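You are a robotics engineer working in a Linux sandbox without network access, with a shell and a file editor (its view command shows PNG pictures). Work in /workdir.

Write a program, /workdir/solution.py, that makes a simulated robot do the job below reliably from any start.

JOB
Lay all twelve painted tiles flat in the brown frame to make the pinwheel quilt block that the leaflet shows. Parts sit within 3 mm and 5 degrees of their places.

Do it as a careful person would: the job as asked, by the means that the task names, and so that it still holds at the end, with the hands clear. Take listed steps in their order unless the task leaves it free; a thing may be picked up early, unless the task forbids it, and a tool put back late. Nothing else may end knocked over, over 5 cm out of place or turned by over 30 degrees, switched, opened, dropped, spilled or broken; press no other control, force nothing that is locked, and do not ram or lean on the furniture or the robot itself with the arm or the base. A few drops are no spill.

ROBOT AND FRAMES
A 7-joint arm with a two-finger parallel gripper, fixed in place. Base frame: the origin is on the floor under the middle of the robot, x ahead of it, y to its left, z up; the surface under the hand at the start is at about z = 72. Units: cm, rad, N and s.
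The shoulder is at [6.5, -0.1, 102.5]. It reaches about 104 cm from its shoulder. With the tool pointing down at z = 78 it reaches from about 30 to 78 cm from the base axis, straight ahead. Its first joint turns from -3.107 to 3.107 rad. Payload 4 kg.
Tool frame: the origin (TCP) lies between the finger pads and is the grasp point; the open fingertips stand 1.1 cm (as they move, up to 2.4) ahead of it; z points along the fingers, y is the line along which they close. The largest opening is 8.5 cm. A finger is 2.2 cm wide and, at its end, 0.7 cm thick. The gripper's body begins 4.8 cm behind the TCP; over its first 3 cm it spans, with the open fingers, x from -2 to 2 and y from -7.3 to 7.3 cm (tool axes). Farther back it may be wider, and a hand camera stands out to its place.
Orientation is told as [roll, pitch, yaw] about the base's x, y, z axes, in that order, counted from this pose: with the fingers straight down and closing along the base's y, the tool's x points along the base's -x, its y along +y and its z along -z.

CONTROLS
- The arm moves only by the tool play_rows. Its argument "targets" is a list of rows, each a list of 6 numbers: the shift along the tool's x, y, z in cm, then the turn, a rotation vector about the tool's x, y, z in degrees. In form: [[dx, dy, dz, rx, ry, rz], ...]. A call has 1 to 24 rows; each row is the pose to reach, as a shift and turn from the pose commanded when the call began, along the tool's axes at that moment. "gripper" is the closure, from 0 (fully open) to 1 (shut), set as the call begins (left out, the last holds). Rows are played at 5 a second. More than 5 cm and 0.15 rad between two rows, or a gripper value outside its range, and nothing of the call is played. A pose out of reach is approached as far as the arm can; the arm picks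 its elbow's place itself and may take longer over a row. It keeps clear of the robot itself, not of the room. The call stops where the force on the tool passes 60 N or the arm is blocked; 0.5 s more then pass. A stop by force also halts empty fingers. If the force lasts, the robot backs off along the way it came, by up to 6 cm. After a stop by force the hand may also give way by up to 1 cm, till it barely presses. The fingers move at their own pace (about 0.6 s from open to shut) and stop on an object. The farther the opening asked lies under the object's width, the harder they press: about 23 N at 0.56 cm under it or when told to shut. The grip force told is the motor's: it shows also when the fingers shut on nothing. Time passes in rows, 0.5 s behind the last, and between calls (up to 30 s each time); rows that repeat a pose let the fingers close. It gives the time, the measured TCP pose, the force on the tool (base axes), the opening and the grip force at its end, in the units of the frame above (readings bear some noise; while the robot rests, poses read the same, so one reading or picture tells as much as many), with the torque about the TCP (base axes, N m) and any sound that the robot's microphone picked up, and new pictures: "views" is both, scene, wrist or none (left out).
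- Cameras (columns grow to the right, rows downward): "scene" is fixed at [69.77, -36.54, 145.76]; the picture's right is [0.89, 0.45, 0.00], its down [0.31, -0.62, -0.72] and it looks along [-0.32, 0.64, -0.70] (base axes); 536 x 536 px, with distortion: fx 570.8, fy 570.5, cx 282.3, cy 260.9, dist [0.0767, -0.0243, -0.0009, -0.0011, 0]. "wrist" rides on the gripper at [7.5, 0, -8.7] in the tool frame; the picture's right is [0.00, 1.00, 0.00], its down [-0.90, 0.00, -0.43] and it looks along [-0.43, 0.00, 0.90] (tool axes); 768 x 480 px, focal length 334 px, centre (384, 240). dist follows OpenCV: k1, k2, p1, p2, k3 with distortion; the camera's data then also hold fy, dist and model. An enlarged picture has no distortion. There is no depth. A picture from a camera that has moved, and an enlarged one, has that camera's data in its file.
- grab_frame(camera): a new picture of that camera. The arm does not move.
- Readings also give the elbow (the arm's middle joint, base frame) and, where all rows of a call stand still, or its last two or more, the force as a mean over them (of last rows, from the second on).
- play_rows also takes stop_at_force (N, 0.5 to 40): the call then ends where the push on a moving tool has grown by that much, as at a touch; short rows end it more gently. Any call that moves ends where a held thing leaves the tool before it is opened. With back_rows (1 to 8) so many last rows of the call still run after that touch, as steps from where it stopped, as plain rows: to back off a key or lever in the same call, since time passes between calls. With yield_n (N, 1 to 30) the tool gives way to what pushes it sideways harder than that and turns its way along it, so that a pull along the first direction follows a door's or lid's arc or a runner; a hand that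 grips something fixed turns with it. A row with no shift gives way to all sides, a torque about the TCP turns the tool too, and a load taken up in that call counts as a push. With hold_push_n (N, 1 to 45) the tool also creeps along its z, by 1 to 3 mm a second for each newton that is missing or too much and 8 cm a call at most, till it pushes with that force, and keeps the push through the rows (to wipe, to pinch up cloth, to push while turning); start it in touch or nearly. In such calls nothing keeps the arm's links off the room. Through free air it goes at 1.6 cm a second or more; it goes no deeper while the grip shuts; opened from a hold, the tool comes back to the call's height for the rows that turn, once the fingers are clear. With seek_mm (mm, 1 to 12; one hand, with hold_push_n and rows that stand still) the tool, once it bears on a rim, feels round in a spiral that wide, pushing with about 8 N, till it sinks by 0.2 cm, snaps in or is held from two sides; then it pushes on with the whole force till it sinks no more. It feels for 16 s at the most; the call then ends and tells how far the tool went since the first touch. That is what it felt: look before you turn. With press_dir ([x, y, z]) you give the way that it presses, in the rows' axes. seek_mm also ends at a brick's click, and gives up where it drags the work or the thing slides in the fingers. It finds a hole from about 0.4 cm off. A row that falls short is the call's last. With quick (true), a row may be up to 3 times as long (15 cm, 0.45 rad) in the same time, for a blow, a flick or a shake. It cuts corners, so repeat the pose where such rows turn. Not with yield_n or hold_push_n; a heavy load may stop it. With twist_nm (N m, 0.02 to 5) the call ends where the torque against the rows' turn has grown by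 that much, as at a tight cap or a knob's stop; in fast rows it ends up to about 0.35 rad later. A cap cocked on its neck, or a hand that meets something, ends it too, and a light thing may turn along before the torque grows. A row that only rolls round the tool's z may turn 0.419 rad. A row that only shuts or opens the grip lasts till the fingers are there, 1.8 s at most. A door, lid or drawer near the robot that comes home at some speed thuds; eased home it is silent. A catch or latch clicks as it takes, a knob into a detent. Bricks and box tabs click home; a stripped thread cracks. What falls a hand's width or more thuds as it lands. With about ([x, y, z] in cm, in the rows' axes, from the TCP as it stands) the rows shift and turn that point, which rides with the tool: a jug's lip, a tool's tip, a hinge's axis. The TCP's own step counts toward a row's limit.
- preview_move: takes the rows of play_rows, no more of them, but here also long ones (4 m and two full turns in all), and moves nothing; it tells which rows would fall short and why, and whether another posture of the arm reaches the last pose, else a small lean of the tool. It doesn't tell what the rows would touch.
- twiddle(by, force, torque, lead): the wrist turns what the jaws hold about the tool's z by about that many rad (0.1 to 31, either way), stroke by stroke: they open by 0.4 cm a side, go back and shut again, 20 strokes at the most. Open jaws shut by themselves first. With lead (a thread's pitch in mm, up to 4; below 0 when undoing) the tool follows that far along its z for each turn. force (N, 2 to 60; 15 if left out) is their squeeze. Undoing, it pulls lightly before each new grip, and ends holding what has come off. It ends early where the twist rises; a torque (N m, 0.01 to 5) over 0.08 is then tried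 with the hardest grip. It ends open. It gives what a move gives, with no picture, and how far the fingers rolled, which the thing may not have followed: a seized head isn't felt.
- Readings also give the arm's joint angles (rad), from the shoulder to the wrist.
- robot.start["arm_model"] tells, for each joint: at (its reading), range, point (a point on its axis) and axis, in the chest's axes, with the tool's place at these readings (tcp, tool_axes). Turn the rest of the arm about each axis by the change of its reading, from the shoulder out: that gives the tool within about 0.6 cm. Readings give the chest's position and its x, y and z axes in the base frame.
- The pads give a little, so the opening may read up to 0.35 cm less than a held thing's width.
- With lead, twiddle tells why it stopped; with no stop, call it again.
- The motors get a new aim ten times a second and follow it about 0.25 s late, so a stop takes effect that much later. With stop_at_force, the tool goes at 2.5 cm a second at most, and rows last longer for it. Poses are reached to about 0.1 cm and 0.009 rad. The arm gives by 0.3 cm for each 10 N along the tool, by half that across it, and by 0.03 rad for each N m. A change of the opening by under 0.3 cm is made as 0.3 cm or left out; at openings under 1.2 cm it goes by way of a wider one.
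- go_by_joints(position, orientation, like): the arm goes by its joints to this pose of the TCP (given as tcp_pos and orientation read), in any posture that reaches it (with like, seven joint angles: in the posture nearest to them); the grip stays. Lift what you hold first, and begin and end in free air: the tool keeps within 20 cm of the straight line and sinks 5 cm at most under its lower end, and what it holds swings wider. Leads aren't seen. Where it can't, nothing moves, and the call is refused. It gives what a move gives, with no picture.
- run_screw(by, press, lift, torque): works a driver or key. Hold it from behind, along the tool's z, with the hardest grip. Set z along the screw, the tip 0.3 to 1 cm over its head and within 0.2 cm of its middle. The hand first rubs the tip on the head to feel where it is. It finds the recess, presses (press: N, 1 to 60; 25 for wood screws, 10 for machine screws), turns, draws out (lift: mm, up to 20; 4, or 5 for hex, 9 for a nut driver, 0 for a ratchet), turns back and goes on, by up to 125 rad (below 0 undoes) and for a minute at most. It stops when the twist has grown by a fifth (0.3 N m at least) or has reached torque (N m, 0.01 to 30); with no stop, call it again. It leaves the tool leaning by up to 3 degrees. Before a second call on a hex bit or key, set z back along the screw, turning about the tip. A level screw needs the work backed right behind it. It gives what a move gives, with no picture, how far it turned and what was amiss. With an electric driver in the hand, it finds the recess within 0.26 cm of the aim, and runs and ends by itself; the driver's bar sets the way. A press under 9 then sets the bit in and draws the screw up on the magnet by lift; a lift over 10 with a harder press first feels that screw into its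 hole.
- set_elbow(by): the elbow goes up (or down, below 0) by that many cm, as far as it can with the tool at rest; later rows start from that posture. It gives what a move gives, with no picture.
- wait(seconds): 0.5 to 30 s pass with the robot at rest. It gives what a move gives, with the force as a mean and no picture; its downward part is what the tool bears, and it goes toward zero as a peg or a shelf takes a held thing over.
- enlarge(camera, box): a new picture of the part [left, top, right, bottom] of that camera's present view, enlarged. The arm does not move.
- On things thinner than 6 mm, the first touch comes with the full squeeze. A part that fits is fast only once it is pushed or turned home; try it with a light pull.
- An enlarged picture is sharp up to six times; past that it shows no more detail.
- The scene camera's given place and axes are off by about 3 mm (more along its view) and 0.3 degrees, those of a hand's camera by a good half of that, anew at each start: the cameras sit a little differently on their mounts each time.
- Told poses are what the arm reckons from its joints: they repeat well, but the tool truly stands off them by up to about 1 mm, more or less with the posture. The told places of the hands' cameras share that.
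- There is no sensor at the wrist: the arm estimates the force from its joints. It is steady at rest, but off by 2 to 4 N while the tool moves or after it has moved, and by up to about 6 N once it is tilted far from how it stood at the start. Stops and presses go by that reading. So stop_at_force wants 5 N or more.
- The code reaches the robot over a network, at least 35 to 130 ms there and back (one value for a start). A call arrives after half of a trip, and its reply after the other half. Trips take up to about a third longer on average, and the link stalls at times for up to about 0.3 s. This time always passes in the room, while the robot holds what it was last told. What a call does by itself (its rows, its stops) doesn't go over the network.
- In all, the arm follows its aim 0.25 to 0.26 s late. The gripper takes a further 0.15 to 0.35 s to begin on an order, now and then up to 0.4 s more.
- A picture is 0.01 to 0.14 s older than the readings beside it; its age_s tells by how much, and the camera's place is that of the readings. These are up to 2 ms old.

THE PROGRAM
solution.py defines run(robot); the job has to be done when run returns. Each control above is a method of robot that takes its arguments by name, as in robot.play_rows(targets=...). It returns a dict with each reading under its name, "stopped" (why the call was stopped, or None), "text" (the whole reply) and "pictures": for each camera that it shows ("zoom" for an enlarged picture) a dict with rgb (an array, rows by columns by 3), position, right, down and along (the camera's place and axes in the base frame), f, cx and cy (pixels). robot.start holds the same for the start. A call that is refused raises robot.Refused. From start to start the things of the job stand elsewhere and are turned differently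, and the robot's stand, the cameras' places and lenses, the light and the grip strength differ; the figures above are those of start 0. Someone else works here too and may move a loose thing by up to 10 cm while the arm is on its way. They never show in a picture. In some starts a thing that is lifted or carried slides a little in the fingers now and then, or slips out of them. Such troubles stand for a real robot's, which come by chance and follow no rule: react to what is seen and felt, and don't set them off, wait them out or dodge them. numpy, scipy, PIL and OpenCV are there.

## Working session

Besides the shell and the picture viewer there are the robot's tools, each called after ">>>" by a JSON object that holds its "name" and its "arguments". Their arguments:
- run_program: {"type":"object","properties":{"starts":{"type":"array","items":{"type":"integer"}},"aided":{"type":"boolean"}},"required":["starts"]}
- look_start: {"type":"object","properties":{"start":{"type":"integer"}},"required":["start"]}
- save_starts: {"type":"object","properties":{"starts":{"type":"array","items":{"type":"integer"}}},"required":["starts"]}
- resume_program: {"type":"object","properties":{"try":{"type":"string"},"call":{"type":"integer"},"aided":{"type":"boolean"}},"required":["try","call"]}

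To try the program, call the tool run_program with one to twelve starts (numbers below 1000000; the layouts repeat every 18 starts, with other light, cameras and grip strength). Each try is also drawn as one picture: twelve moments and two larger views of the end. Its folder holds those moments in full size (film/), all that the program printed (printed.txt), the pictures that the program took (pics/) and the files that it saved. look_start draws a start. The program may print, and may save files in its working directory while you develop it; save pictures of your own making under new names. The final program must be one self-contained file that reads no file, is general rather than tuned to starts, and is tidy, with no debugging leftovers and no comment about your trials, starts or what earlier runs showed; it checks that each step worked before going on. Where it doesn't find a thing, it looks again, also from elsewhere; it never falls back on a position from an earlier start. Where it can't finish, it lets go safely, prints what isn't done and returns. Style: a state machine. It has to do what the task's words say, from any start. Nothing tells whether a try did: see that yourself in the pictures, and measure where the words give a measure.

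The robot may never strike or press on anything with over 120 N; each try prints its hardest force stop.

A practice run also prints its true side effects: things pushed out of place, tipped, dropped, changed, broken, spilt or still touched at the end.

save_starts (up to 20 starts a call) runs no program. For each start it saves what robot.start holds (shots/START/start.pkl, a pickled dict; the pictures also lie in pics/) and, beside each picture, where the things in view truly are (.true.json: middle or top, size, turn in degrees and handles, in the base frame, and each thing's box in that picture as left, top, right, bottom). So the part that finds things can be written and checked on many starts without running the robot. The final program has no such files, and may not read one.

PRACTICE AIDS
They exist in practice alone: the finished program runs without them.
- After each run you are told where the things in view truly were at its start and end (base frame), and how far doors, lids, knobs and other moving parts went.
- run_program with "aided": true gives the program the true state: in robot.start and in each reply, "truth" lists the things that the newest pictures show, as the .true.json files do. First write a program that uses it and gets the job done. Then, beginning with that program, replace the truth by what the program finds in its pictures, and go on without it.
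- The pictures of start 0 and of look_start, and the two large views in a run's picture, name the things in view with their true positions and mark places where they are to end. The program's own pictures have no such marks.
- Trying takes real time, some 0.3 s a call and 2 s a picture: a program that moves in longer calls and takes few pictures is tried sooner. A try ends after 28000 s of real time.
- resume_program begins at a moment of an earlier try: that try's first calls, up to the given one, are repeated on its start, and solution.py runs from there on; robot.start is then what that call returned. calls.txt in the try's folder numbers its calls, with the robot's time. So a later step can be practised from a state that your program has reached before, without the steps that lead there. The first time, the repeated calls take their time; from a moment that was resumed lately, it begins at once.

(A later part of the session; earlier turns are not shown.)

```bash
cd /workdir && cat src/a_geometry.py && cat src/b_vision.py
```

```text
"""Lay twelve painted tiles into the frame as the pinwheel quilt block of the leaflet.

Lengths are in cm and angles in rad. Tiles, frame, board and leaflet are prisms of known shape
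whose poses are fitted to the edges in the hand camera's pictures. The state machine is class Job.
"""
from collections import Counter, namedtuple
from contextlib import suppress
from copy import copy
from functools import lru_cache
from itertools import product

import cv2
import numpy as np
from scipy.spatial.transform import Rotation

# ---------------------------------------------------------------- the things and the design

THICK = 1.4
PATCH, BORDER, SEAM = 6.0, 2.4, 0.06
FRAME_OUTER, FRAME_INNER = 20.06, 16.9
FRAME_HEIGHT, RIM_HEIGHT = 1.5, 0.7
BOARD_LENGTH, BOARD_WIDTH, BOARD_THICK = 88.0, 29.5, 0.6
LEAFLET_WIDTH, LEAFLET_HEIGHT, LEAFLET_LEAN = 42.0, 30.3, np.radians(30)
TABLE_Z = 72.0
SHIFT_ALLOWED, TURN_ALLOWED = 0.3, np.radians(5)
UP = np.array([0.0, 0.0, 1.0])


def rectangle(length, width):
    return np.array([[-1, -1], [1, -1], [1, 1], [-1, 1]]) * [length / 2, width / 2]


# A tile's origin is the middle of its top face's grip line, and its y axis runs along that line.
TRIANGLE_HEIGHT = PATCH / np.sqrt(2) - SEAM / 2 * (1 + np.sqrt(2))
TRIANGLE = np.array([[-1, -0.5], [1, -0.5], [0, 0.5]]) * TRIANGLE_HEIGHT
STRIP = rectangle(2 * PATCH + BORDER - SEAM, BORDER - SEAM)
OUTLINES = {"blue": STRIP, "red": TRIANGLE, "yellow": TRIANGLE, "cream": TRIANGLE}


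def wrap(angle, period=2 * np.pi):
    return (angle + period / 2) % period - period / 2


def heading(angle):
    return np.array([np.cos(angle), np.sin(angle), 0.0])


def turn(vector):
    return cv2.Rodrigues(np.asarray(vector, float))[0]


def turn_vector(matrix):
    return Rotation.from_matrix(matrix).as_rotvec()


def norm(vector):
    return float(np.linalg.norm(vector))


def ramp(value, low, high):
    return np.clip((value - low) / (high - low), 0.0, 1.0)


def grid(*axes):
    return np.array(list(product(*axes)), float)


class Pose:
    """A place p and axes R. a @ b chains two poses, and a(points) carries points out of a."""

    def __init__(self, p=(0, 0, 0), R=None):
        self.p = np.array(p, float)
        self.R = np.eye(3) if R is None else np.array(R, float)

    @staticmethod
    def level(p, yaw):
        return Pose(p, turn(UP * yaw))

    def __matmul__(self, other):
        return Pose(self(other.p), self.R @ other.R)

    def __call__(self, points):
        return np.asarray(points, float) @ self.R.T + self.p

    def inverse(self):
        return Pose(-self.R.T @ self.p, self.R.T)

    def moved(self, shift, spin=(0, 0, 0)):
        return Pose(self.p + shift, turn(spin) @ self.R)

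    def step_to(self, other):
        return np.r_[other.p - self.p, turn_vector(other.R @ self.R.T)]

    def flat_at(self, z):
        return Pose.level((*self.p[:2], z), self.yaw)

    @property
    def yaw(self):
        return float(np.arctan2(self.R[1, 0] - self.R[0, 1], self.R[0, 0] + self.R[1, 1]))

    @property
    def tilt(self):
        return float(np.arccos(np.clip(self.R[2, 2], -1, 1)))


def spun(angle):
    return Pose.level((0, 0, 0), angle)


def outward_normals(outline):
    sides = np.roll(outline, -1, -2) - outline
    return sides[..., ::-1] * [1, -1] / np.linalg.norm(sides, axis=-1, keepdims=True)


def gap_between(outlines, other):
    """The gap between each of some convex outlines and another one; negative where they overlap."""
    def beyond(a, b):
        offsets = b[..., None, :, :] - a[..., :, None, :]
        return (offsets * outward_normals(a)[..., None, :]).sum(-1).min(-1).max(-1)

    return np.maximum(beyond(outlines, other), beyond(other, outlines))


class Prism:
    """A convex outline, counter-clockwise, that reaches from its pose down by its depth."""

    def __init__(self, colour, outline, depth, pose):
        self.colour, self.outline, self.depth, self.pose = colour, outline, depth, pose
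        self.normals = outward_normals(outline)
        self.offsets = (self.normals * outline).sum(1)

    def top(self):
        return self.pose(np.c_[self.outline, np.zeros(len(self.outline))])

    def corners(self):
        return np.vstack([self.top(), self.top() - self.pose.R[:, 2] * self.depth])

    def footprint(self):
        return cv2.convexHull(self.corners()[:, :2].astype(np.float32))[:, 0].astype(float)

    def rims(self):
        """The top face's edges as (start, end, height of the wall under it)."""
        return [(a, b, self.depth) for a, b in zip(self.outline, np.roll(self.outline, -1, 0))]

    def parts(self):
        return [self]

    def heights_over_faces(self, points, margin=0.0):
        local = self.pose.inverse()(np.atleast_2d(points))
        sides = local[:, :2] @ self.normals.T - self.offsets
        return np.c_[sides, local[:, 2], -self.depth - local[:, 2]] - margin

    def distance(self, points):
        """A lower bound of the points' distance from the prism; negative inside it."""
        return self.heights_over_faces(points).max(1)

    def entries(self, starts, ends, margin):
        """The share of the way from each start to its end at which the prism begins; infinite if it is missed."""
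        start, end = self.heights_over_faces(starts, margin), self.heights_over_faces(ends, margin)
        rate = end - start
        rate[np.abs(rate) < 1e-9] = 1e-9
        crossing = -start / rate
        enter = np.where(rate < 0, crossing, 0.0).max(1)
        leave = np.where(rate > 0, crossing, 1.0).min(1)
        return np.where(enter < leave, enter, np.inf)

    def hides(self, eye, points, margin=0.0):
        return self.entries(eye, points, margin) < 1

    def room_under(self, points, margin):
        """How far each point can sink until it meets the prism, taken as wider by the margin."""
        return self.entries(points + UP * 10, points - UP * 30, margin) * 40 - 10 + margin


def room_over(solids, points, margin=-0.15):
    return np.min([solid.room_under(points, margin) for solid in solids], axis=0)


class Tile(Prism):
    def __init__(self, colour, pose):
        super().__init__(colour, OUTLINES[colour], THICK, pose)

    @property
    def stands(self):
        return self.pose.tilt > 0.7

    @property
    def width(self):
        return THICK if self.stands else float(np.ptp(self.outline[:, 1]))

    def grip_line(self):
        """The grip line's pose in the tile's axes. A standing tile is gripped by its faces, over its middle."""
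        if not self.stands:
            return Pose()
        up = -np.r_[self.normals[(self.normals @ self.pose.R[2, :2]).argmin()], 0]
        return Pose(np.r_[self.outline.mean(0), -THICK / 2] + up * BORDER / 2, np.c_[np.cross(UP, up), UP, up])

    def middle(self):
        return self.corners().mean(0)

    def sole(self):
        """Points along the edges of the face that is turned down."""
        corners = self.corners()
        low = corners[corners[:, 2].argsort()[:4]] if self.stands else corners[len(self.outline):]
        return np.linspace(low[:, None], low[None], 15).reshape(-1, 3)

    def turned(self, spin):
        """The pose after a turn about the tile's middle."""
        return Pose(self.middle(), turn(spin)) @ Pose(self.pose.p - self.middle(), self.pose.R)

    def ways(self, pose):
        """The poses that look the same: a strip may lie either way round."""
        return [pose, pose @ spun(np.pi)] if self.colour == "blue" else [pose]

    def lookalikes(self, pose):
        """The poses that a partly seen triangle may be taken for: a sharp corner with its two sides swapped."""
        a, b = np.c_[TRIANGLE[:2], np.zeros(2)]
        swap = Pose(a) @ spun(-np.pi * 3 / 4) @ Pose(-b)
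        return [] if self.colour == "blue" or self.stands else [pose @ swap, pose @ swap.inverse()]

    def face_points(self):
        """Points spread over the top face, away from its edges."""
        points = grid(np.arange(-7, 7.1, 0.5), np.arange(-2, 2.1, 0.5), [0])
        return self.pose(points[(points[:, :2] @ self.normals.T - self.offsets).max(1) < -0.3])


class Frame(Prism):
    """The frame. Its origin is level with the rim, and its y axis points to the leaflet."""

    def __init__(self, pose):
        super().__init__("brown", rectangle(FRAME_OUTER, FRAME_OUTER), FRAME_HEIGHT, pose)

    def rims(self):
        inner = rectangle(FRAME_INNER, FRAME_INNER)
        return super().rims() + [(b, a, RIM_HEIGHT) for a, b in zip(inner, np.roll(inner, -1, 0))]

    def rails(self):
        rail = rectangle(FRAME_OUTER, (FRAME_OUTER - FRAME_INNER) / 2) + [0, (FRAME_OUTER + FRAME_INNER) / 4]
        return [Prism("brown", rail, FRAME_HEIGHT, self.pose @ spun(k * np.pi / 2)) for k in range(4)]

    def parts(self):
        floor = Prism("wood", self.outline, FRAME_HEIGHT - RIM_HEIGHT, self.pose.moved(-UP * RIM_HEIGHT))
        return self.rails() + [floor]


def leaflet_on(foot):
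    """The leaflet with the room behind it, from the level pose of its lower edge's middle."""
    sheet = foot @ Pose(R=turn((np.pi / 2 - LEAFLET_LEAN, 0, 0))) @ Pose((0, LEAFLET_HEIGHT / 2, 0))
    return Prism("cream", rectangle(LEAFLET_WIDTH, LEAFLET_HEIGHT), 20.0, sheet)


# A tile's place in the frame's axes, and the aim for it, a little farther out to widen the last gaps.
Slot = namedtuple("Slot", "colour place aim")


def slots(colour, quarters, x, y, yaw, outward):
    place = Pose.level((x, y, THICK - RIM_HEIGHT), yaw)
    return [Slot(colour, spun(k * np.pi / 2) @ place, spun(k * np.pi / 2) @ place.moved((*outward, 0)))
            for k in quarters]


DESIGN = (slots("blue", range(4), BORDER / 2, PATCH + BORDER / 2, 0, (0.06, 0.1))
          + slots("red", (1, 3), -PATCH / 4, PATCH * 3 / 4, -np.pi / 4, (0, 0.11))
          + slots("yellow", (0, 2), -PATCH / 4, PATCH * 3 / 4, -np.pi / 4, (0, 0.11))
          + slots("cream", range(4), PATCH / 4, PATCH * 3 / 4, np.pi / 4, (0.05, 0.02)))

# ---------------------------------------------------------------- the hand's shape

FINGER_WIDTH = 2.2
DOWN = np.diag([1.0, -1.0, -1.0])
CAMERA = np.array([7.5, 0.0, -8.7])
HAND_BODY = np.vstack([grid((-2.5, 2.5), (-7.5, 0, 7.5), (-4.8, -9)), grid((6, 10), (-4.5, 0, 4.5), (-7, -12)),
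                       grid((-5, 5), (-5, 5), (-12, -18, -24, -30))])


def hand_down(p, facing):
    """The tool pointing down, with its camera standing out in the direction of the angle facing."""
    return Pose.level(p, facing) @ Pose(R=DOWN)


def facing_of(tool):
    return Pose(R=tool.R @ DOWN).yaw


def fingertip_lead(opening):
    """How far the fingertips stand ahead of the TCP; they swing on a link."""
    return float(np.sqrt(5.75 ** 2 - (opening / 2 - 0.55) ** 2) - 3.32)


def finger_points(opening):
    """Points on the ends of both fingers, in tool axes."""
    pad = grid(np.linspace(-0.5, 0.5, 5) * FINGER_WIDTH, (0.05, 0.4, 0.75), (0, -1))
    back = np.vstack([grid((-0.8, 0, 0.8), [1.2], [-0.3]), grid((-0.8, 0, 0.8), [1.5], (-1.2, -2.4))])
    finger = np.vstack([pad, back]) + [0, opening / 2, fingertip_lead(opening)]
    return np.vstack([finger, finger * [1, -1, 1]])


def hand_blocks(opening):
    """Corner points, in tool axes, of convex blocks that enclose the fingers and the palm."""
    half, tip = opening / 2, fingertip_lead(opening)

    def slab(x, inner, outer, z):
        return [[sx * x, y, z] for sx in (-1, 1) for y in (inner, outer)]

    finger = [slab(1.1, half, half + 0.75, tip) + slab(1.1, half, half + 0.75, tip - 3.8),
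              slab(0.8, half + 0.3, half + 1.3, tip - 0.2) + slab(0.8, half + 0.3, half + 1.9, tip - 4.0),
              slab(2.0, half + 0.2, half + 2.0, tip - 3.6) + slab(2.0, 0.7, 7.3, -6.5)]
    palm = slab(3.0, -3.5, 3.5, -5.4) + slab(3.0, -3.5, 3.5, -7.0)
    return [np.array(block) * [1, side, 1] for block in finger for side in (-1, 1)] + [np.array(palm)]

# ---------------------------------------------------------------- seeing

USUAL_GREY = np.log(np.array([96.0, 103.0, 109.0]) / 255)
GAMMA = 2.2
WORKSPACE = np.array([radius * heading(angle) + UP * TABLE_Z
                      for radius, angle in product(range(30, 76), np.arange(-1.5, 2.0, 0.02))])
EDGE_INSET = 0.024  # Edges are rounded, so they show this far inside the outline.

# How far a fit may shift a body along its x, y, z and turn it about them, and its search widths.
BLOCK_SPREAD = (0.3, 0.3, 0.08, 0.002, 0.002, 0.02)
PUSHED_SPREAD = (1.0, 1.0, 0.08, 0.002, 0.002, 0.1)
FLAT_SPREAD = (0.3, 0.3, 0.01, 0.002, 0.002, 0.05)
HELD_SPREAD = (0.5, 0.1, 0.3, 0.01, 0.15, 0.015)
RESTING_SPREAD = (1.0, 1.0, 0.05, 0.005, 0.005, 0.3)
LOOSE_SPREAD = (1.0, 1.0, 0.6, 0.2, 0.2, 0.3)
SLANTS = np.array([(0.22, 0, 0), (-0.22, 0, 0), (0, 0.2, 0), (0, -0.2, 0), (0.6, 0, 0), (-0.6, 0, 0)])
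FINE_REACHES = (0.3, 0.15, 0.1, 0.06, 0.05)


def colour_share(colour, shades):
    """How surely log colours, taken relative to the board's grey, are of the named paint."""
    light = shades[..., 1]
    red, blue = shades[..., 0] - light, shades[..., 2] - light
    warmth = red - blue / 2
    if colour == "blue":
        return ramp(blue - red, 0.25, 0.45) * ramp(light, -1.6, -1.3)
    if colour == "red":
        return ramp(red + blue, 0.3, 0.5)
    if colour == "yellow":
        return ramp(-blue - 1.5 * red, 0.15, 0.35) * ramp(light, -0.5, -0.2)
    if colour == "cream":
        return ramp(warmth, 0.29, 0.22) * ramp(warmth, 0.02, 0.07) * ramp(light, 0.2, 0.45)
    if colour == "brown":
        return ramp(warmth, 0.12, 0.24) * ramp(light, 0.4, 0.22) * ramp(red + blue, 0.5, 0.3)
    if colour == "paper":
        return ramp(warmth, 0.26, 0.17) * ramp(warmth, 0.07, 0.13) * ramp(light, 0.0, 0.2)
    if colour == "wood":
        return ramp(warmth, 0.15, 0.25) * ramp(light, 0.1, 0.3)
    return ramp(np.hypot(red, blue), 0.15, 0.08) * ramp(light, -0.9, -0.6) * ramp(light, 0.55, 0.4)


def sample(image, uv):
    flat = np.asarray(uv, np.float32).reshape(-1, uv.shape[-2], 2)
    values = cv2.remap(image, flat, None, cv2.INTER_LINEAR)
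    return values.reshape(uv.shape[:-1] + image.shape[2:])


class View:
    """A picture with its camera. mount is the true camera's pose in the told camera's axes."""

    def __init__(self, picture, grey=USUAL_GREY, mount=Pose()):
        rgb = np.ascontiguousarray(picture["rgb"])
        self.f = float(picture["f"])
        self.centre = np.array([picture["cx"], picture["cy"]]) - 0.5
        if picture.get("dist") is not None:
            ideal = np.array([[self.f, 0, self.centre[0]], [0, self.f, self.centre[1]], [0, 0, 1]])
            real = ideal.copy()
            real[1, 1] = picture.get("fy", self.f)
            rgb = cv2.undistort(rgb, real, np.asarray(picture["dist"], float), None, ideal)
        axes = np.column_stack([picture["right"], picture["down"], picture["along"]])
        self.told = Pose(picture["position"], Rotation.from_matrix(axes).as_matrix())
        self.camera = self.told @ mount
        self.light = cv2.GaussianBlur(((rgb.astype(np.float32) + 4) / 255) ** GAMMA, (0, 0), 0.7)
< truncated lines 374-458 >
...float(score[at]), Pose.level(plan.points[at], yaw))
    return best


def spot_leaflet(views, frame_pose):
    """The leaflet behind the frame that best has paper inside its lower rim and none outside."""
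    def lower_rim(inset):
        sides = grid(np.array([-1, 1]) * (LEAFLET_WIDTH / 2 - inset), np.arange(1, 14.0), [0])
        return np.vstack([grid(np.arange(-20, 20.1, 1.5), [inset], [0]), sides]) - [0, LEAFLET_HEIGHT / 2, 0]

    def contrast(leaflets):
        rims = np.array([leaflet.pose(np.vstack([lower_rim(0.5), lower_rim(-0.7)])) for leaflet in leaflets])
        total = 0
        for view in views:
            (inside, outside), seen = (np.split(values, 2, axis=1) for values in view.paint("paper", rims))
            total = total + ((inside - outside) * seen[0] * seen[1]).sum(1)
        return total

    best = np.array([0.0, 17.0, 0.0])
    for stride, counts in ((np.array([1.0, 0.7, 0.035]), (12, 7, 6)), (np.array([0.3, 0.2, 0.01]), (4, 4, 4))):
        places = best + grid(*(range(-count, count + 1) for count in counts)) * stride
        leaflets = [leaflet_on(frame_pose @ Pose.level((x, y, -FRAME_HEIGHT - BOARD_THICK), yaw))
                    for x, y, yaw in places]
        scores = contrast(leaflets)
        best = places[scores.argmax()]
    return leaflets[scores.argmax()]


@lru_cache(maxsize=None)
def stances(colour, standing):
    """A tile in all the ways it can lie, or stand on a side, on a floor one thickness under the origin."""
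    sides = outward_normals(OUTLINES[colour])[::2 if colour == "blue" else 1]
    tips = [np.cross((*side, 0), -UP) * np.pi / 2 for side in sides] if standing else [np.zeros(3)]
    yaws = np.radians(np.arange(0, 180, 3) if colour == "blue" else np.arange(0, 360, 6))
    tiles = [Tile(colour, spun(yaw) @ Pose(R=turn(tip))) for tip, yaw in product(tips, yaws)]
    return [Tile(colour, tile.pose.moved(-UP * (THICK + tile.corners()[:, 2].min()))) for tile in tiles]


def spot_tiles(view, plan, colour, standing, known):
    """Tiles of a colour that match the plan, apart from the known things: a list of (score, tile)."""
    share, open_to_view, eye = plan.share(colour), plan.seen.copy(), view.camera.p
    patch = share > 0
    on_table = eye + (plan.points[patch] - eye) * (eye[2] - TABLE_Z) / (eye[2] - plan.pose.p[2])
    for thing in known:
        open_to_view[patch] &= ~thing.hides(eye, on_table, 0.15)
    share *= open_to_view
    solid = cv2.morphologyEx((share > 0.5).astype(np.uint8), cv2.MORPH_OPEN, np.ones((3, 3), np.uint8))
    radius, rim = int(10 / plan.cell) if colour == "blue" else int(7.5 / plan.cell), round(0.7 / plan.cell)
    _, labels, boxes, _ = cv2.connectedComponentsWithStats(solid)
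    found = []
    for label, (left, top, width, height, area) in enumerate(boxes[1:], 1):
        if not 5 < area * plan.cell ** 2 < (70 if standing else 260):
            continue
        window = np.s_[max(top - 3 * rim, 0):top + height + 3 * rim, max(left - 3 * rim, 0):left + width + 3 * rim]
        part = share[window] * np.isin(labels[window], (0, label))
        seen, points = open_to_view[window].astype(np.float32), plan.points[window]
        ray = plan.points[top + height // 2, left + width // 2] - eye
        stencils = []
        for tile in stances(colour, standing):
            if tile.pose.R[:, 2] @ ray < 0:
                shadow = tile.corners() - ray * tile.corners()[:, 2:] / (ray[2] + tile.corners()[:, 2:])
                body = plan.stencil(shadow, radius)
                around = cv2.dilate(body, np.ones((2 * rim + 1,) * 2, np.uint8)) - body
                bright = plan.stencil(tile.top(), radius) if colour == "cream" and not standing else body
                stencils.append((tile.pose, bright, around))
        while part.sum() * plan.cell ** 2 > 5:
            scores = np.array([mean_under(body, part, seen, 0.65) - mean_under(around, part, seen, 0.5)
                               for _, body, around in stencils])
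            index, *at = np.unravel_index(scores.argmax(), scores.shape)
            if scores.max() < 0.5:
                break
            tile = Tile(colour, stencils[index][0].moved(points[tuple(at)]))
            found.append((float(scores.max()), tile))
            part *= ~tile.hides(eye, points.reshape(-1, 3), 0.3).reshape(part.shape)
    return found


def resting(tile, eye, solids):
    """The pose in which a level tile, slid along the line of sight, comes to rest on the solids."""
    slopes, ray = grid(*[np.sinh(np.linspace(-2.5, 2.5, 41)) / 10] * 2), tile.middle() - eye
    for _ in range(2):
        points = tile.sole()
        drops = (room_over(solids, points) + slopes @ (points - tile.middle())[:, :2].T).min(1)
        tile = Tile(tile.colour, tile.pose.moved(-ray * drops.max() / ray[2]))
    along_x, along_y = np.arctan(slopes[drops.argmax()])
    return tile.turned((along_y, -along_x, 0))


def edge_samples(view, body, others, spacing):
    """Points on the body's visible edges, with the edges' directions and which are top edges."""
    points, directions, on_top, wall_widths = [], [], [], []
    eye = body.pose.inverse()(view.camera.p)
    for a, b, wall in body.rims():
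        length = norm(b - a)
        count = max(3, int(length / spacing))
        along = np.r_[b - a, 0] / length
        top = np.r_[a, 0] + np.cross(UP, along) * EDGE_INSET + np.linspace(0.35, length - 0.35, count)[:, None] * along
        facing = bool((eye[:2] - a) @ [along[1], -along[0]] > 0)
        upper = [(0.0, 1)] if eye[2] > 1.0 else [(0.0, -1)] * facing
        for drop, sense in upper + [(wall, 1)] * facing:
            points.append(top - UP * drop)
            directions.append(np.tile(along * sense, (count, 1)))
            on_top.append(np.full(count, drop == 0 and sense > 0))
            wall_widths.append(np.full(count, wall * facing))
    points, directions = body.pose(np.vstack(points)), np.vstack(directions) @ body.pose.R.T
    on_top, wall_widths = np.concatenate(on_top), np.concatenate(wall_widths)
    keep = np.ones(len(points), bool)
    for other in others:
        if other is not body and norm(other.pose.p - body.pose.p) < 24:
            for part in other.parts():
                raised = part.pose.p[2] > points[:, 2] + 0.3
                keep &= ~part.hides(view.camera.p, points + UP * 0.2 * ~raised[:, None], 0.12)
    return points[keep], directions[keep], on_top[keep], wall_widths[keep]


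def measure_edges(view, body, others, reach):
    """Find the body's edges in the view within about reach of where they should be.

    Returns the edge points, for each the vector whose product with a shift of the point is its
    shift across the edge, the shift that the picture asks for, and a weight from 0 to 1.
    """
    scale = view.f / max(norm(body.pose.p - view.camera.p), 5.0)
    points, directions, on_top, walls = edge_samples(view, body, others, max(0.45, 7 / scale))
    if not len(points):
        return points, points, np.zeros(0), np.zeros(0)
    uv = view.project(points)
    tangent = view.project(points + directions * 0.01) - uv
    tangent /= np.linalg.norm(tangent, axis=1)[:, None] + 1e-12
    normal = np.c_[-tangent[:, 1], tangent[:, 0]]
    wall_px = np.abs(((view.project(points - body.pose.R[:, 2] * walls[:, None]) - uv) * normal).sum(1))
    spread = max(reach * scale, 1.2)
    offsets = np.arange(-np.ceil(2 * spread + 4), np.ceil(2 * spread + 4) + 0.1, 0.5)
    pixels = (uv[:, None, None] + offsets[None, :, None, None] * normal[:, None, None]
              + np.arange(-3, 4, 1.5)[None, None, :, None] * tangent[:, None, None]).reshape(len(uv), -1, 2)
    seen = (sample(view.clear, pixels) > 0.99).reshape(len(uv), len(offsets), -1).all(2)
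    profile = sample(view.light, pixels).reshape(len(uv), len(offsets), -1, 3).mean(2)
    shades = view.shade_of(profile)
    paint = colour_share(body.colour, shades)

    def shifted(values, steps):
        return values[:, np.clip(np.arange(len(offsets)) + steps, 0, len(offsets) - 1)]

    slope = np.linalg.norm(shifted(profile, 1) - shifted(profile, -1), axis=2)
    contrast = np.linalg.norm(shifted(shades, 3) - shifted(shades, -3), axis=2)
    peak = (slope >= shifted(slope, 1)) & (slope > shifted(slope, -1)) & shifted(seen, 3) & shifted(seen, -4)
    inside, outside = shifted(paint, -4), shifted(paint, 4)
    inner_end = shifted(shades, -8) + shifted(shades, -6) - 2 * shifted(shades, -4)
    plain = np.exp(-(np.linalg.norm(inner_end, axis=2) / 0.45) ** 2)
    strength = contrast ** 2 / (contrast ** 2 + 0.1 ** 2)
    both_painted = (on_top & (wall_px > 3))[:, None] & (body.colour in ("blue", "red", "yellow"))
    suits = np.where(both_painted, 0.3 + 0.7 * outside, 1 - 0.5 * outside) * (0.25 + 0.75 * inside)
    if body.colour == "cream":
        bare = colour_share("grey", shades)
        suits = np.where(on_top[:, None], suits, 0.7 - 0.5 * shifted(bare, -4))
        suits *= 1 - 0.7 * shifted(bare, 4) * (on_top & (wall_px > 4))[:, None]
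    score = peak * strength * suits * np.where(on_top[:, None], 0.3 + 0.7 * plain, 1.0)
    score *= np.exp(-0.5 * (offsets / spread) ** 2)
    rows, best = np.arange(len(uv)), np.clip(score.argmax(1), 1, len(offsets) - 2)
    before, at, after = (slope[rows, best + k] for k in (-1, 0, 1))
    fine = np.clip(0.5 * (before - after) / np.minimum(before - 2 * at + after, -1e-6), -0.5, 0.5)
    miss = offsets[best] + 0.5 * fine
    weight = np.minimum(score[rows, best] * 2, 1.0)
    usable = seen[:, len(offsets) // 2 - 4] & seen[:, len(offsets) // 2 + 3] & (on_top | (wall_px > 3))
    local = view.camera.inverse()(points)
    across = np.c_[normal, -(normal * local[:, :2]).sum(1) / local[:, 2]] @ view.camera.R.T
    across *= (view.f / local[:, 2] / scale)[:, None]
    return points[usable], across[usable], miss[usable] / scale, weight[usable]


def solve_step(jacobian, miss, weight, reach, prior_offset, prior_spread):
    """One robust least-squares step, held to a prior that lies prior_offset away."""
    noise, stiffness = max(reach / 2, 0.03), 1 / np.asarray(prior_spread) ** 2
    step = np.zeros(jacobian.shape[1])
    for width in (2.0, 1.0, 0.7):
        rest = (miss - jacobian @ step) / (noise * width)
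        rows = jacobian.T * (weight / (1 + rest ** 2) / (2 * noise) ** 2)
        step = np.linalg.solve(rows @ jacobian + np.diag(stiffness), rows @ miss + stiffness * prior_offset)
    return step


def fit(bodies, views, others, spread, reaches):
    """Move the bodies as one until their edges match the views.

    spread tells how far they may shift along, and turn about, the first body's axes.
    Returns the share of their visible edges that match, and the number of points that do.
    """
    lead, first = bodies[0], bodies[0].pose
    axes = np.kron(np.eye(2), first.R if first.tilt < 0.7 else np.eye(3))
    for reach in reaches:
        found = [measure_edges(view, body, others, reach) for view in views for body in bodies]
        points, across, miss, weight = map(np.concatenate, zip(*found))
        if len(points) < 6:
            return 0.0, 0
        jacobian = np.c_[across, np.cross(points - lead.pose.p, across)] @ axes
        step = solve_step(jacobian, miss, weight, reach, lead.pose.step_to(first) @ axes, spread)
        change = Pose(lead.pose.p).moved(*(axes @ step).reshape(2, 3)) @ Pose(-lead.pose.p)
        for body in bodies:
            body.pose = change @ body.pose
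    matching = (weight > 0.3) & (np.abs(miss - jacobian @ step) < max(reach, 0.06))
    return float(matching.mean()), int(matching.sum())


def fit_from(tile, starts, views, others, spread, good=0.9, supports=()):
    """Fit a tile from one starting pose after another, until it matches well. Returns the best share.

    With supports, which are sets of solids, a pose counts less the farther it is from resting on one set.
    """
    best = (-1.0, tile.pose)
    for start in starts:
        tile.pose = start
        share, count = fit([tile], views, others, spread, (0.45, 0.3, 0.2, 0.12, 0.08, 0.05))
        share *= min(count / 10, 1.0)
        if supports:
            share -= 0.4 * ramp(min(abs(room_over(solids, tile.sole()).min()) for solids in supports), 0.3, 1.3)
        if share > best[0] + 0.03:
            best = (share, tile.pose)
        if share >= good:
            break
    tile.pose = best[1]
    return best[0]


def fit_block(bodies, view, others):
    """Fit the frame, alone or with its tiles, where it was; if that matches poorly, farther off. Returns the share."""
    starts = [body.pose for body in bodies]
    share = fit(bodies, [view], others, BLOCK_SPREAD, FINE_REACHES)[0]
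    if share < 0.9:
        pushed = [copy(body) for body in bodies]
        for body, start in zip(pushed, starts):
            body.pose = start
        others = [other for other in others if other not in bodies] + pushed
        pushed_share = fit(pushed, [view], others, PUSHED_SPREAD, (1.0, 0.6, 0.4) + FINE_REACHES)[0]
        if pushed_share > share + 0.05:
            share = pushed_share
            for body, twin in zip(bodies, pushed):
                body.pose = twin.pose
    return share


def locate_frame(view, rim_z, height_spread):
    """The frame's pose, up to quarter turns, wherever it shows in the view; else None."""
    score, guess = spot_frame(view, rim_z)
    frame, spread = Frame(guess), (1, 1, height_spread, 0.002, 0.002, 0.1)
    if score > 0.35 and fit([frame], [view], [], spread, (0.6, 0.4, 0.2, 0.1))[0] > 0.45:
        return frame.pose
    return None


def calibrate(frame, views):
    """Fit the hand camera's mount and the frame's place together. Returns (mount, matching share).

    Each view may be off a little by itself too, as the arm's joints are.
    """
    count, first = len(views), frame.pose
    spread = [0.3] * 3 + [0.006] * 3 + [3, 3, 0.01, 0.001, 0.001, 0.3] + ([0.03] * 3 + [0.0005] * 3) * count
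    values = np.zeros(len(spread))
    for reach in (0.8, 0.8, 0.6, 0.6, 0.4, 0.4, 0.3, 0.2, 0.1, 0.06, 0.05, 0.05):
        jacobians, misses, weights = [], [], []
        for index, view in enumerate(views):
            points, across, miss, weight = measure_edges(view, frame, [], reach)
            by_camera = -np.c_[across @ view.told.R, np.cross(points - view.camera.p, across) @ view.told.R]
            by_frame = np.c_[across, np.cross(points - frame.pose.p, across)]
            jacobians.append(np.c_[by_camera, by_frame, np.kron(np.eye(count)[index], by_camera)])
            misses.append(miss)
            weights.append(weight)
        miss, weight = np.concatenate(misses), np.concatenate(weights)
        values += solve_step(np.vstack(jacobians), miss, weight, reach, -values, spread)
        frame.pose = first.moved(values[6:9], values[9:12])
        for view, own in zip(views, values[12:].reshape(count, 6) + values[:6]):
            view.camera = view.told @ Pose(own[:3], turn(own[3:]))
    return Pose(values[:3], turn(values[3:6])), float(((weight > 0.3) & (np.abs(miss) < 0.1)).mean())
```

```bash
cd /workdir && sed -n 1,380p src/e_job.py
```

```text
# ---------------------------------------------------------------- the job

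GRIP_DEPTH = 0.55
BACK_OFF = 4.5
HOVER_GAP = 0.25
PUSH_GAP = 0.3
TIGHT = Pose((0, -0.12, 0))
LEAST_ROOM = 0.12
CLOSE_UP = [114, 0, 654, 338]
MAX_TRIES, MAX_MENDS = 24, 6

# tool is the pose to close at, and held is the tile's pose in tool axes once it is lifted.
Grasp = namedtuple("Grasp", "cost tool opening held room")
Push = namedtuple("Push", "gain start end")


def grip_on(width, flip, pitch, roll, offset, depth):
    """The tool's pose in a tile's axes, with the fingertips' middle at a depth under the top face."""
    axes = turn((roll, 0, 0)) @ turn((0, pitch, 0)) @ turn(UP * flip) @ DOWN
    return Pose((offset, 0, -depth), axes) @ Pose(-UP * fingertip_lead(width))


class Job:
    """The state machine. Each state is a method that returns the next state, or None at the end.

    number is the slot being worked on, tile the tile, and held its pose in tool axes while it is held.
    """

    def __init__(self, robot):
        self.arm = Arm(robot)
        self.grey, self.mount = USUAL_GREY, Pose()
        self.table = None
        self.number = self.tile = self.grasp = self.held = self.push = None
        self.clearing = False
        self.tries = Counter()

    def run(self):
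        state = self.find_frame
        while state:
            try:
                state = state()
            except Stopped:
                state = self.recover

    def spent(self, key, limit):
        self.tries[key] += 1
        return self.tries[key] > limit

    # ------------------------------------------------------------ looking and moving

    @property
    def up(self):
        """The direction of the design's top, towards the leaflet."""
        return self.table.frame.pose.yaw + np.pi / 2

    def easy_facing(self):
        return self.up + np.clip(wrap(facing_of(self.arm.aim) - self.up), -1.6, 1.6)

    def look(self, box=None):
        view = View(self.arm.picture(box=box), self.grey, self.mount)
        view.blank_hand(self.arm.pose, self.arm.opening)
        view.learn_grey(self.table.bare_board() if self.table else WORKSPACE)
        if self.held:
            self.tile.pose = self.arm.pose @ self.held
        return view

    def look_again(self, tile):
        """Forget a loose tile and look for it from higher up, from another side each time. Returns it if found."""
        table, point = self.table, tile.middle()
        self.rise()
        table.loose.remove(tile)
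        for _ in range(3):
            self.tries["look"] += 1
            facing, aside = self.up + 1.5 * np.sin(2 * self.tries["look"]), 7 * (-1) ** self.tries["look"]
            self.travel(self.viewpoint(point, facing, 27, aside), opening=WIDE_OPEN)
            table.take_stock(self.look(), point, 20)
            found = table.nearest(tile.colour, point, 6.0)
            if found:
                break
        return found

    def tip_points(self, opening):
        """Points on the fingertips and on what they hold, in tool axes."""
        load = [Tile(self.tile.colour, self.held).corners()] if self.held else []
        return np.vstack([finger_points(opening), *load])

    def leaflet_room(self, tool, opening=6.0):
        if not (self.table and self.table.leaflet):
            return np.inf
        return self.table.leaflet.distance(tool(np.vstack([HAND_BODY, self.tip_points(opening)]))).min()

    def finger_room(self, tool, opening, tile):
        """How far the tool can sink before its fingertips meet something other than the tile."""
        return room_over(self.table.solids(tool.p, tile), tool(finger_points(opening)), 0.2).min()

    def viewpoint(self, point, facing, height, aside=0.0):
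        """A tool pose that shows a point from a height, leant about the point as far as it has to be."""
        place = Pose.level(point, facing)((0.24 * height - CAMERA[0], aside, height + CAMERA[2]))
        across = heading(self.arm.azimuth(point) - np.pi / 2)
        options = []
        for lean, spin in product(np.arange(-0.3, 0.7, 0.05), (0, -0.4, 0.4, -0.8, 0.8)):
            tool = Pose(point, turn(across * lean) @ turn(UP * spin)) @ hand_down(place - point, facing)
            trouble = max(self.arm.strain(tool) - 0.6, 0) + max(2.0 - self.leaflet_room(tool), 0)
            options.append((10 * trouble + abs(lean) + abs(spin) / 2, tool))
        return min(options, key=lambda option: option[0])[1]

    def travel(self, goal, opening=None):
        """Go from one raised pose to another, keeping in front of the leaflet."""
        self.arm.untwist()
        ends, back, middle = (self.arm.aim, goal), heading(self.up), self.table.board.pose.p
        needed = min(1.5, *map(self.leaflet_room, ends)) - 0.1
        for limit in (np.inf, 10, 6, 2, -2):
            vias = [end.moved(-back * max((end.p - middle) @ back - limit, 0)) for end in ends]
            if all(self.leaflet_room(pose) >= needed for pose in self.arm.way(*vias, 2.0)):
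                break
        self.arm.move(*(vias if limit < np.inf else ()), goal, opening=opening)

    def raised(self, tool):
        """The pose, lifted until the fingers and what they hold pass over everything on the table."""
        lowest = tool(np.vstack([self.tip_points(0.0), self.tip_points(self.arm.opening)]))[:, 2].min()
        return tool.moved(UP * max(self.table.highest() + 2.0 - lowest, 0))

    def rise(self):
        self.arm.move(self.raised(self.arm.aim), stride=1.0)

    def stroke(self, start, end):
        """Lower the shut fingertips beside a tile, push it, draw back and rise."""
        arm = self.arm
        self.travel(self.raised(start), opening=0)
        if arm.creep(start, stride=0.4):
            arm.creep(end, stride=0.1 + norm(end.p - start.p) / 20)
            arm.move(arm.aim.moved((start.p - end.p) * 0.2 / norm(start.p - end.p)))
        self.rise()

    def measure_hold(self, view):
        """Fit the held tile and the frame to one view, so that the camera's errors cancel between them.

        Returns for each whether it matches the view.
        """
        slides = [(0, 0), (0, 0.15), (0, -0.15), (0.8, 0), (-0.8, 0), (0, 0.35), (0, -0.35), (0, 0.6), (0, -0.6)]
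        starts = [self.tile.pose @ Pose((shift, 0, 0), turn((0, pitch, 0))) for shift, pitch in slides]
        needed = max(0.88 - 0.04 * self.tries[self.number], 0.6)
        tile_seen = fit_from(self.tile, starts, [view], self.table.block(), HELD_SPREAD) > needed
        if tile_seen:
            self.held = self.arm.pose.inverse() @ self.tile.pose
        return tile_seen, self.table.refit_block(view, [self.tile])

    # ------------------------------------------------------------ planning

    def way_to_lay(self, tile, held):
        """The held pose, the right way round, if it lets the tile go straight into its slot; else None."""
        place = self.table.place(self.number)
        held = min(tile.ways(held), key=lambda way: abs(self.arm.swing(place @ way.inverse())))
        return held if self.can_lay(tile, held) else None

    def can_lay(self, tile, held):
        depth = -held.inverse()(finger_points(tile.width))[:, 2].min()
        tool = self.table.place(self.number) @ held.inverse()
        return (not self.clearing and 0.25 < depth < 0.9 and Pose(R=tool.R @ DOWN).tilt < 0.2
                and self.arm.strain(tool) < 1 and self.leaflet_room(tool) > 1)

    def plan_grasp(self, tile):
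        """The grasp that is most nearly square to the tile and that the arm and the fingers have room for."""
        width, line, solids = tile.width, tile.grip_line(), self.table.solids(tile.pose.p, tile)
        offsets = (0, -2, 2, -4, 4) if tile.colour == "blue" else (0,)
        shapes = grid(np.arange(-6, 7) * 0.08, np.arange(-4, 5) * 0.06, offsets, (1.6, 0.8))
        oddities = np.abs(shapes - [0, 0, 0, 1.6]) @ [4, 10, 0.1, 0.5]
        best = Grasp(np.inf, None, None, None, None)
        for oddity, (pitch, roll, offset, spare) in zip(np.sort(oddities), shapes[oddities.argsort()]):
            if oddity >= best.cost:
                break
            depth = GRIP_DEPTH + 0.3 * width * abs(roll) + 0.5 * abs(pitch)
            for flip in (0, np.pi):
                tool = tile.pose @ line @ grip_on(width, flip, pitch, roll, offset, depth)
                strain = max(self.arm.strain(tool), self.arm.strain(tool @ Pose(-UP * BACK_OFF)))
                cost = oddity + 0.6 * strain + 30 * max(strain - 1, 0)
                cost += 0.08 * abs(self.arm.swing(tool) - self.arm.swing(self.arm.aim))
                if cost >= best.cost:
                    continue
                hand = tool(np.vstack([finger_points(width + spare), finger_points(width + 0.2), HAND_BODY]))
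                behind = self.leaflet_room(tool, width + spare)
                room = min(behind, *(solid.distance(hand).min() for solid in solids))
                cost += 3 * max(0.35 - room, 0) + 30 * max(LEAST_ROOM - room, 0) + 3 * max(1.2 - behind, 0)
                held = (line @ grip_on(width, flip, pitch, 0, offset, depth)).inverse()
                if cost < best.cost and not self.way_to_lay(tile, held):
                    cost += 0.7
                if cost < best.cost:
                    best = Grasp(cost, tool, width + spare, held, room)
        return best

    def push_ends(self, tile, edge, facing, length):
        """The tool's poses before and after a push on a point of a tile's upper edge; None if there is no room.

        facing is the direction that the fingers come from. Near the leaflet the hand leans away from it.
        """
        arm, outward = self.arm, heading(facing)
        start = edge + outward * (THICK * max(-tile.pose.R[:, 2] @ outward, 0) + FINGER_WIDTH / 2 + PUSH_GAP)
        tips = np.linspace(start, start - outward * (PUSH_GAP + length), 4 + int(length)) + UP * 3
        facings = sorted((facing, facing + np.pi), key=lambda angle: abs(arm.swing(hand_down(edge, angle))))
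        for lean, angle in product((0, 0.35), facings):
            hand = Pose(R=turn(heading(self.up - np.pi / 2) * lean)) @ hand_down(UP * fingertip_lead(0), angle)
            depth = min(1.1, min(self.finger_room(hand.moved(tip), 0, tile) for tip in tips) - 3.15)
            ends = [hand.moved(tip - UP * (3 + depth)) for tip in tips[[0, -1]]]
            if depth > 0.35 and all(arm.strain(end) < 1 and self.leaflet_room(end, 0) > 0.5 for end in ends):
                return ends
        return None

    def plan_push(self, tile, goal, least_gain):
        """The push square to one of a tile's sides that takes it nearest to a goal, or None."""
        middle = tile.outline.mean(0)
        radius = norm(tile.outline - middle) / np.sqrt(len(tile.outline))
        best = None
        for ((a, b, _), normal), lever in product(zip(tile.rims(), tile.normals), (0, -1, 1, -2, 2, -5, 5)):
            share = ((middle - a) @ (b - a) / norm(b - a) + lever) / norm(b - a)
            point, facing = np.r_[a + share * (b - a), 0], goal.yaw + np.arctan2(normal[1], normal[0])
            outward = heading(facing)
            length = (tile.pose(point) - goal(point)) @ outward + THICK * max(-tile.pose.R[:, 2] @ outward, 0)
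            gain = length / np.hypot(1, lever / radius)
            if 0.12 < share < 0.88 and gain > (best.gain if best else least_gain):
                ends = self.push_ends(tile, tile.pose(point), facing, length)
                best = Push(gain, *ends) if ends else best
        return best

    def plan_shove(self, tile, facing, length):
        """The ends of a push from any direction through about the middle of a tile, or None."""
        rim = np.linspace(tile.top(), np.roll(tile.top(), 1, 0), 30).reshape(-1, 3)
        near, aside, _ = ((rim - tile.middle()) @ spun(facing).R).T
        for lever in (0, -1, 1):
            first = np.where(np.abs(aside - lever) < 0.9, near, -np.inf).argmax()
            edge = rim[first] + heading(facing + np.pi / 2) * (lever - aside[first])
            ends = self.push_ends(tile, edge, facing, length)
            if ends:
                break
        return ends

    def ways_out(self, tile, facing):
        """The shoves from a direction that meet nothing and free a tile for the fingers, as (cost, ends, goal).

        A tile that leans on something may come free by falling flat.
        """
        table, here, sole, options = self.table, tile.pose, tile.sole(), []
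        farthest = max(table.beyond_board(here.p) + 0.3, -0.5)
        for length in np.arange(1.5, 24, 1.5):
            goal = here.moved(-heading(facing) * length)
            climb = -room_over([table.leaflet, *table.solids(goal.p, tile)], sole + goal.p - here.p, -0.35).min()
            ends = climb < 0.5 and table.beyond_board(goal.p) < farthest and self.plan_shove(tile, facing, length)
            if not ends:
                break
            tile.pose = goal
            grasp, tile.pose = self.plan_grasp(tile), here
            if grasp.room > LEAST_ROOM or here.tilt > 0.3 and not self.clearing:
                cost = grasp.cost + 10 * max(climb - 0.2, 0) + max(table.beyond_board(goal.p) + 2, 0) + 0.15 * length
                options.append((cost, ends, goal))
            if grasp.room > 0.6:
                break
        return options

    def free_spot(self):
        """The held tile's pose at a free and handy spot on the board, lying or standing as it was."""
        table, arm, tile = self.table, self.arm, self.tile
        stance = tile.grip_line().inverse()
        stance = stance.moved(-UP * (THICK + Tile(tile.colour, stance).corners()[:, 2].min()))
        shapes = [np.c_[shape, np.zeros(len(shape))] for shape in (tile.outline, rectangle(2.6, tile.width + 4))]
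        spots = [table.board.pose @ Pose.level((x, y, THICK), yaw)
                 for x, y, yaw in product(range(-36, 37, 2), np.arange(-12, 12.1, 1.5), np.arange(8) * np.pi / 4)]
        spots = [spot for spot in spots if table.beyond_board(spot(shapes[0])) < -0.2]
        outlines = [np.array([spot(shape)[:, :2] for spot in spots]) for shape in shapes]
        room = np.min([gap_between(outline, thing.footprint())
                       for outline in outlines for thing in (table.frame, *table.loose)], axis=0)

        def cost(index):
            tool = spots[index] @ stance @ self.held.inverse()
            square = spots[index] @ grip_on(tile.width, 0, 0, 0, 0, GRIP_DEPTH)
            return (3 * max(1.2 - room[index], 0) + 0.1 * max(6 - room[index], 0)
                    + 3 * arm.strain(tool) + max(4 - self.leaflet_room(tool), 0)
                    + 0.5 * abs(abs(arm.swing(square)) - np.pi / 2) + 0.01 * norm(tool.p - arm.aim.p)
                    + 0.1 * max(abs(norm(square.p[:2] - arm.shoulder[:2]) - 48) - 14, 0))

        return spots[min(np.argsort(-room)[:max(300, (room > 1.2).sum())], key=cost)] @ stance

    # ------------------------------------------------------------ states: getting to know the table

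    def find_frame(self):
        """Go to where the scene camera shows the frame; failing that, look around with the hand."""
        arm, rim_z = self.arm, TABLE_Z + BOARD_THICK + FRAME_HEIGHT
        if self.spent("start", 4):
            return self.give_up
        self.table, views = None, [View(arm.picture("scene"))]
        views[0].learn_grey(WORKSPACE)
        score, guess = spot_frame(views[0], rim_z)
        points = [guess.p] if score > 0.3 else []
        points += [(*(arm.shoulder + 48 * heading(angle))[:2], rim_z) for angle in (0, 0.5, 1, -0.5, -1, 1.5, -1.5)]
        for point in np.array(points):
            try:
                arm.unfold(self.viewpoint(point, arm.azimuth(point) - 1.4, 40))
            except Stopped:
                continue
            arm.move(arm.aim, opening=WIDE_OPEN)
            views.append(self.look())
            frame = locate_frame(views[-1], rim_z, 1.0)
            if frame:
                wings = grid(np.r_[-38:-18, 18:38], np.arange(-8, 9), [-FRAME_HEIGHT])
                poses = [frame.flat_at(frame.p[2]) @ spun(k * np.pi / 2) for k in range(4)]
                poses = [pose for pose in poses if pose.R[:, 1] @ (pose.p - arm.shoulder) > 0]
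                self.table = Table(max(poses, key=lambda pose: sum(view.paint("grey", pose(wings))[0].sum()
                                                                   for view in views)))
                self.grey = views[-1].grey
                return self.touch_floor
        return self.find_frame

    def touch_floor(self):
        """Feel the height of the frame's floor, which the camera alone cannot tell apart from its mount."""
        table, arm = self.table, self.arm
        expected = table.rim_z - RIM_HEIGHT + fingertip_lead(0)
        above = hand_down((*table.frame.pose.p[:2], expected + 4), facing_of(arm.aim))
        arm.move(above, opening=0)
        arm.move(above.moved(-UP * 2))
        touched = not arm.creep(above.moved(-UP * 6), stride=0.12)
        error = arm.pose.p[2] - expected
        arm.move(above.moved(UP * 4), stride=2.0)
        if not touched or abs(error) > 1.5:
            return self.find_frame
        self.table = Table(table.frame.pose.moved(UP * error))
        return self.calibrate_camera

    def calibrate_camera(self):
        """Find the hand camera's mount from five views of the frame; later rounds look from higher up."""
        frame, views, rounds = self.table.frame, [], self.tries["start"] - 1
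        for facing, height in ((-1.7, 24), (-0.9, 16), (0, 24), (0.9, 16), (1.7, 24)):
            self.arm.move(self.viewpoint(frame.pose.p, self.up + facing, height + 2 * rounds), opening=WIDE_OPEN)
            views.append(self.look())
        self.grey = np.mean([view.grey for view in views], axis=0)
        mount, share = calibrate(frame, views)
        if share < 0.92 - 0.04 * rounds:
            return self.find_frame
        self.mount = mount
        return self.survey

    def survey(self):
        """Look along the whole board; later rounds look from other places and farther out."""
        table, views, rounds = self.table, [], self.tries["survey"]
        if self.spent("survey", 12):
            return self.give_up
        places = (-42, -24, 0, 24, 42) if rounds % 2 == 0 else (-52, -33, -13, 13, 33, 52)
        centres = [table.board.pose((x, 0, THICK)) for x in places]
        for x, centre in zip(places, centres):
            facing = self.up + (np.pi / 2 - 0.3 * (rounds // 2)) * (1 if x <= 0 else -1)
            self.travel(self.viewpoint(centre, facing, 36), opening=WIDE_OPEN)
            views.append(self.look())
        if not table.leaflet:
            fit([table.board], views, [], [3, 3, 0.01, 0.001, 0.001, 0.05], (2, 1.5, 1, 0.5, 0.3, 0.2))
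            table.leaflet = spot_leaflet(views, table.frame.pose)
        for view, centre in zip(views, centres):
            table.take_stock(view, centre, 30)
        return self.verify if table.laid else self.choose

    # ------------------------------------------------------------ states: one tile

    def choose(self):
        """Clear strays out of the frame, else fill the next slot in the leaflet's order. Upper tiles go first."""
        table = self.table
        self.number = next((number for number in range(len(DESIGN)) if number not in table.laid), None)
        if self.number is None:
            return self.report
        if self.spent(self.number, MAX_TRIES):
            return self.give_up
        self.clearing = bool(table.strays())
        tiles = table.strays() or [tile for tile in table.loose if tile.colour == DESIGN[self.number].colour]
        if not tiles:
            return self.survey
        plans = [(self.plan_grasp(tile), tile) for tile in tiles if not tile.stands]
        if not plans:
            self.tile = tiles[0]
            return self.topple
        self.grasp, self.tile = min(plans, key=lambda plan: plan[0].cost - 2 * plan[1].pose.p[2])
        return self.inspect

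    def inspect(self):
```

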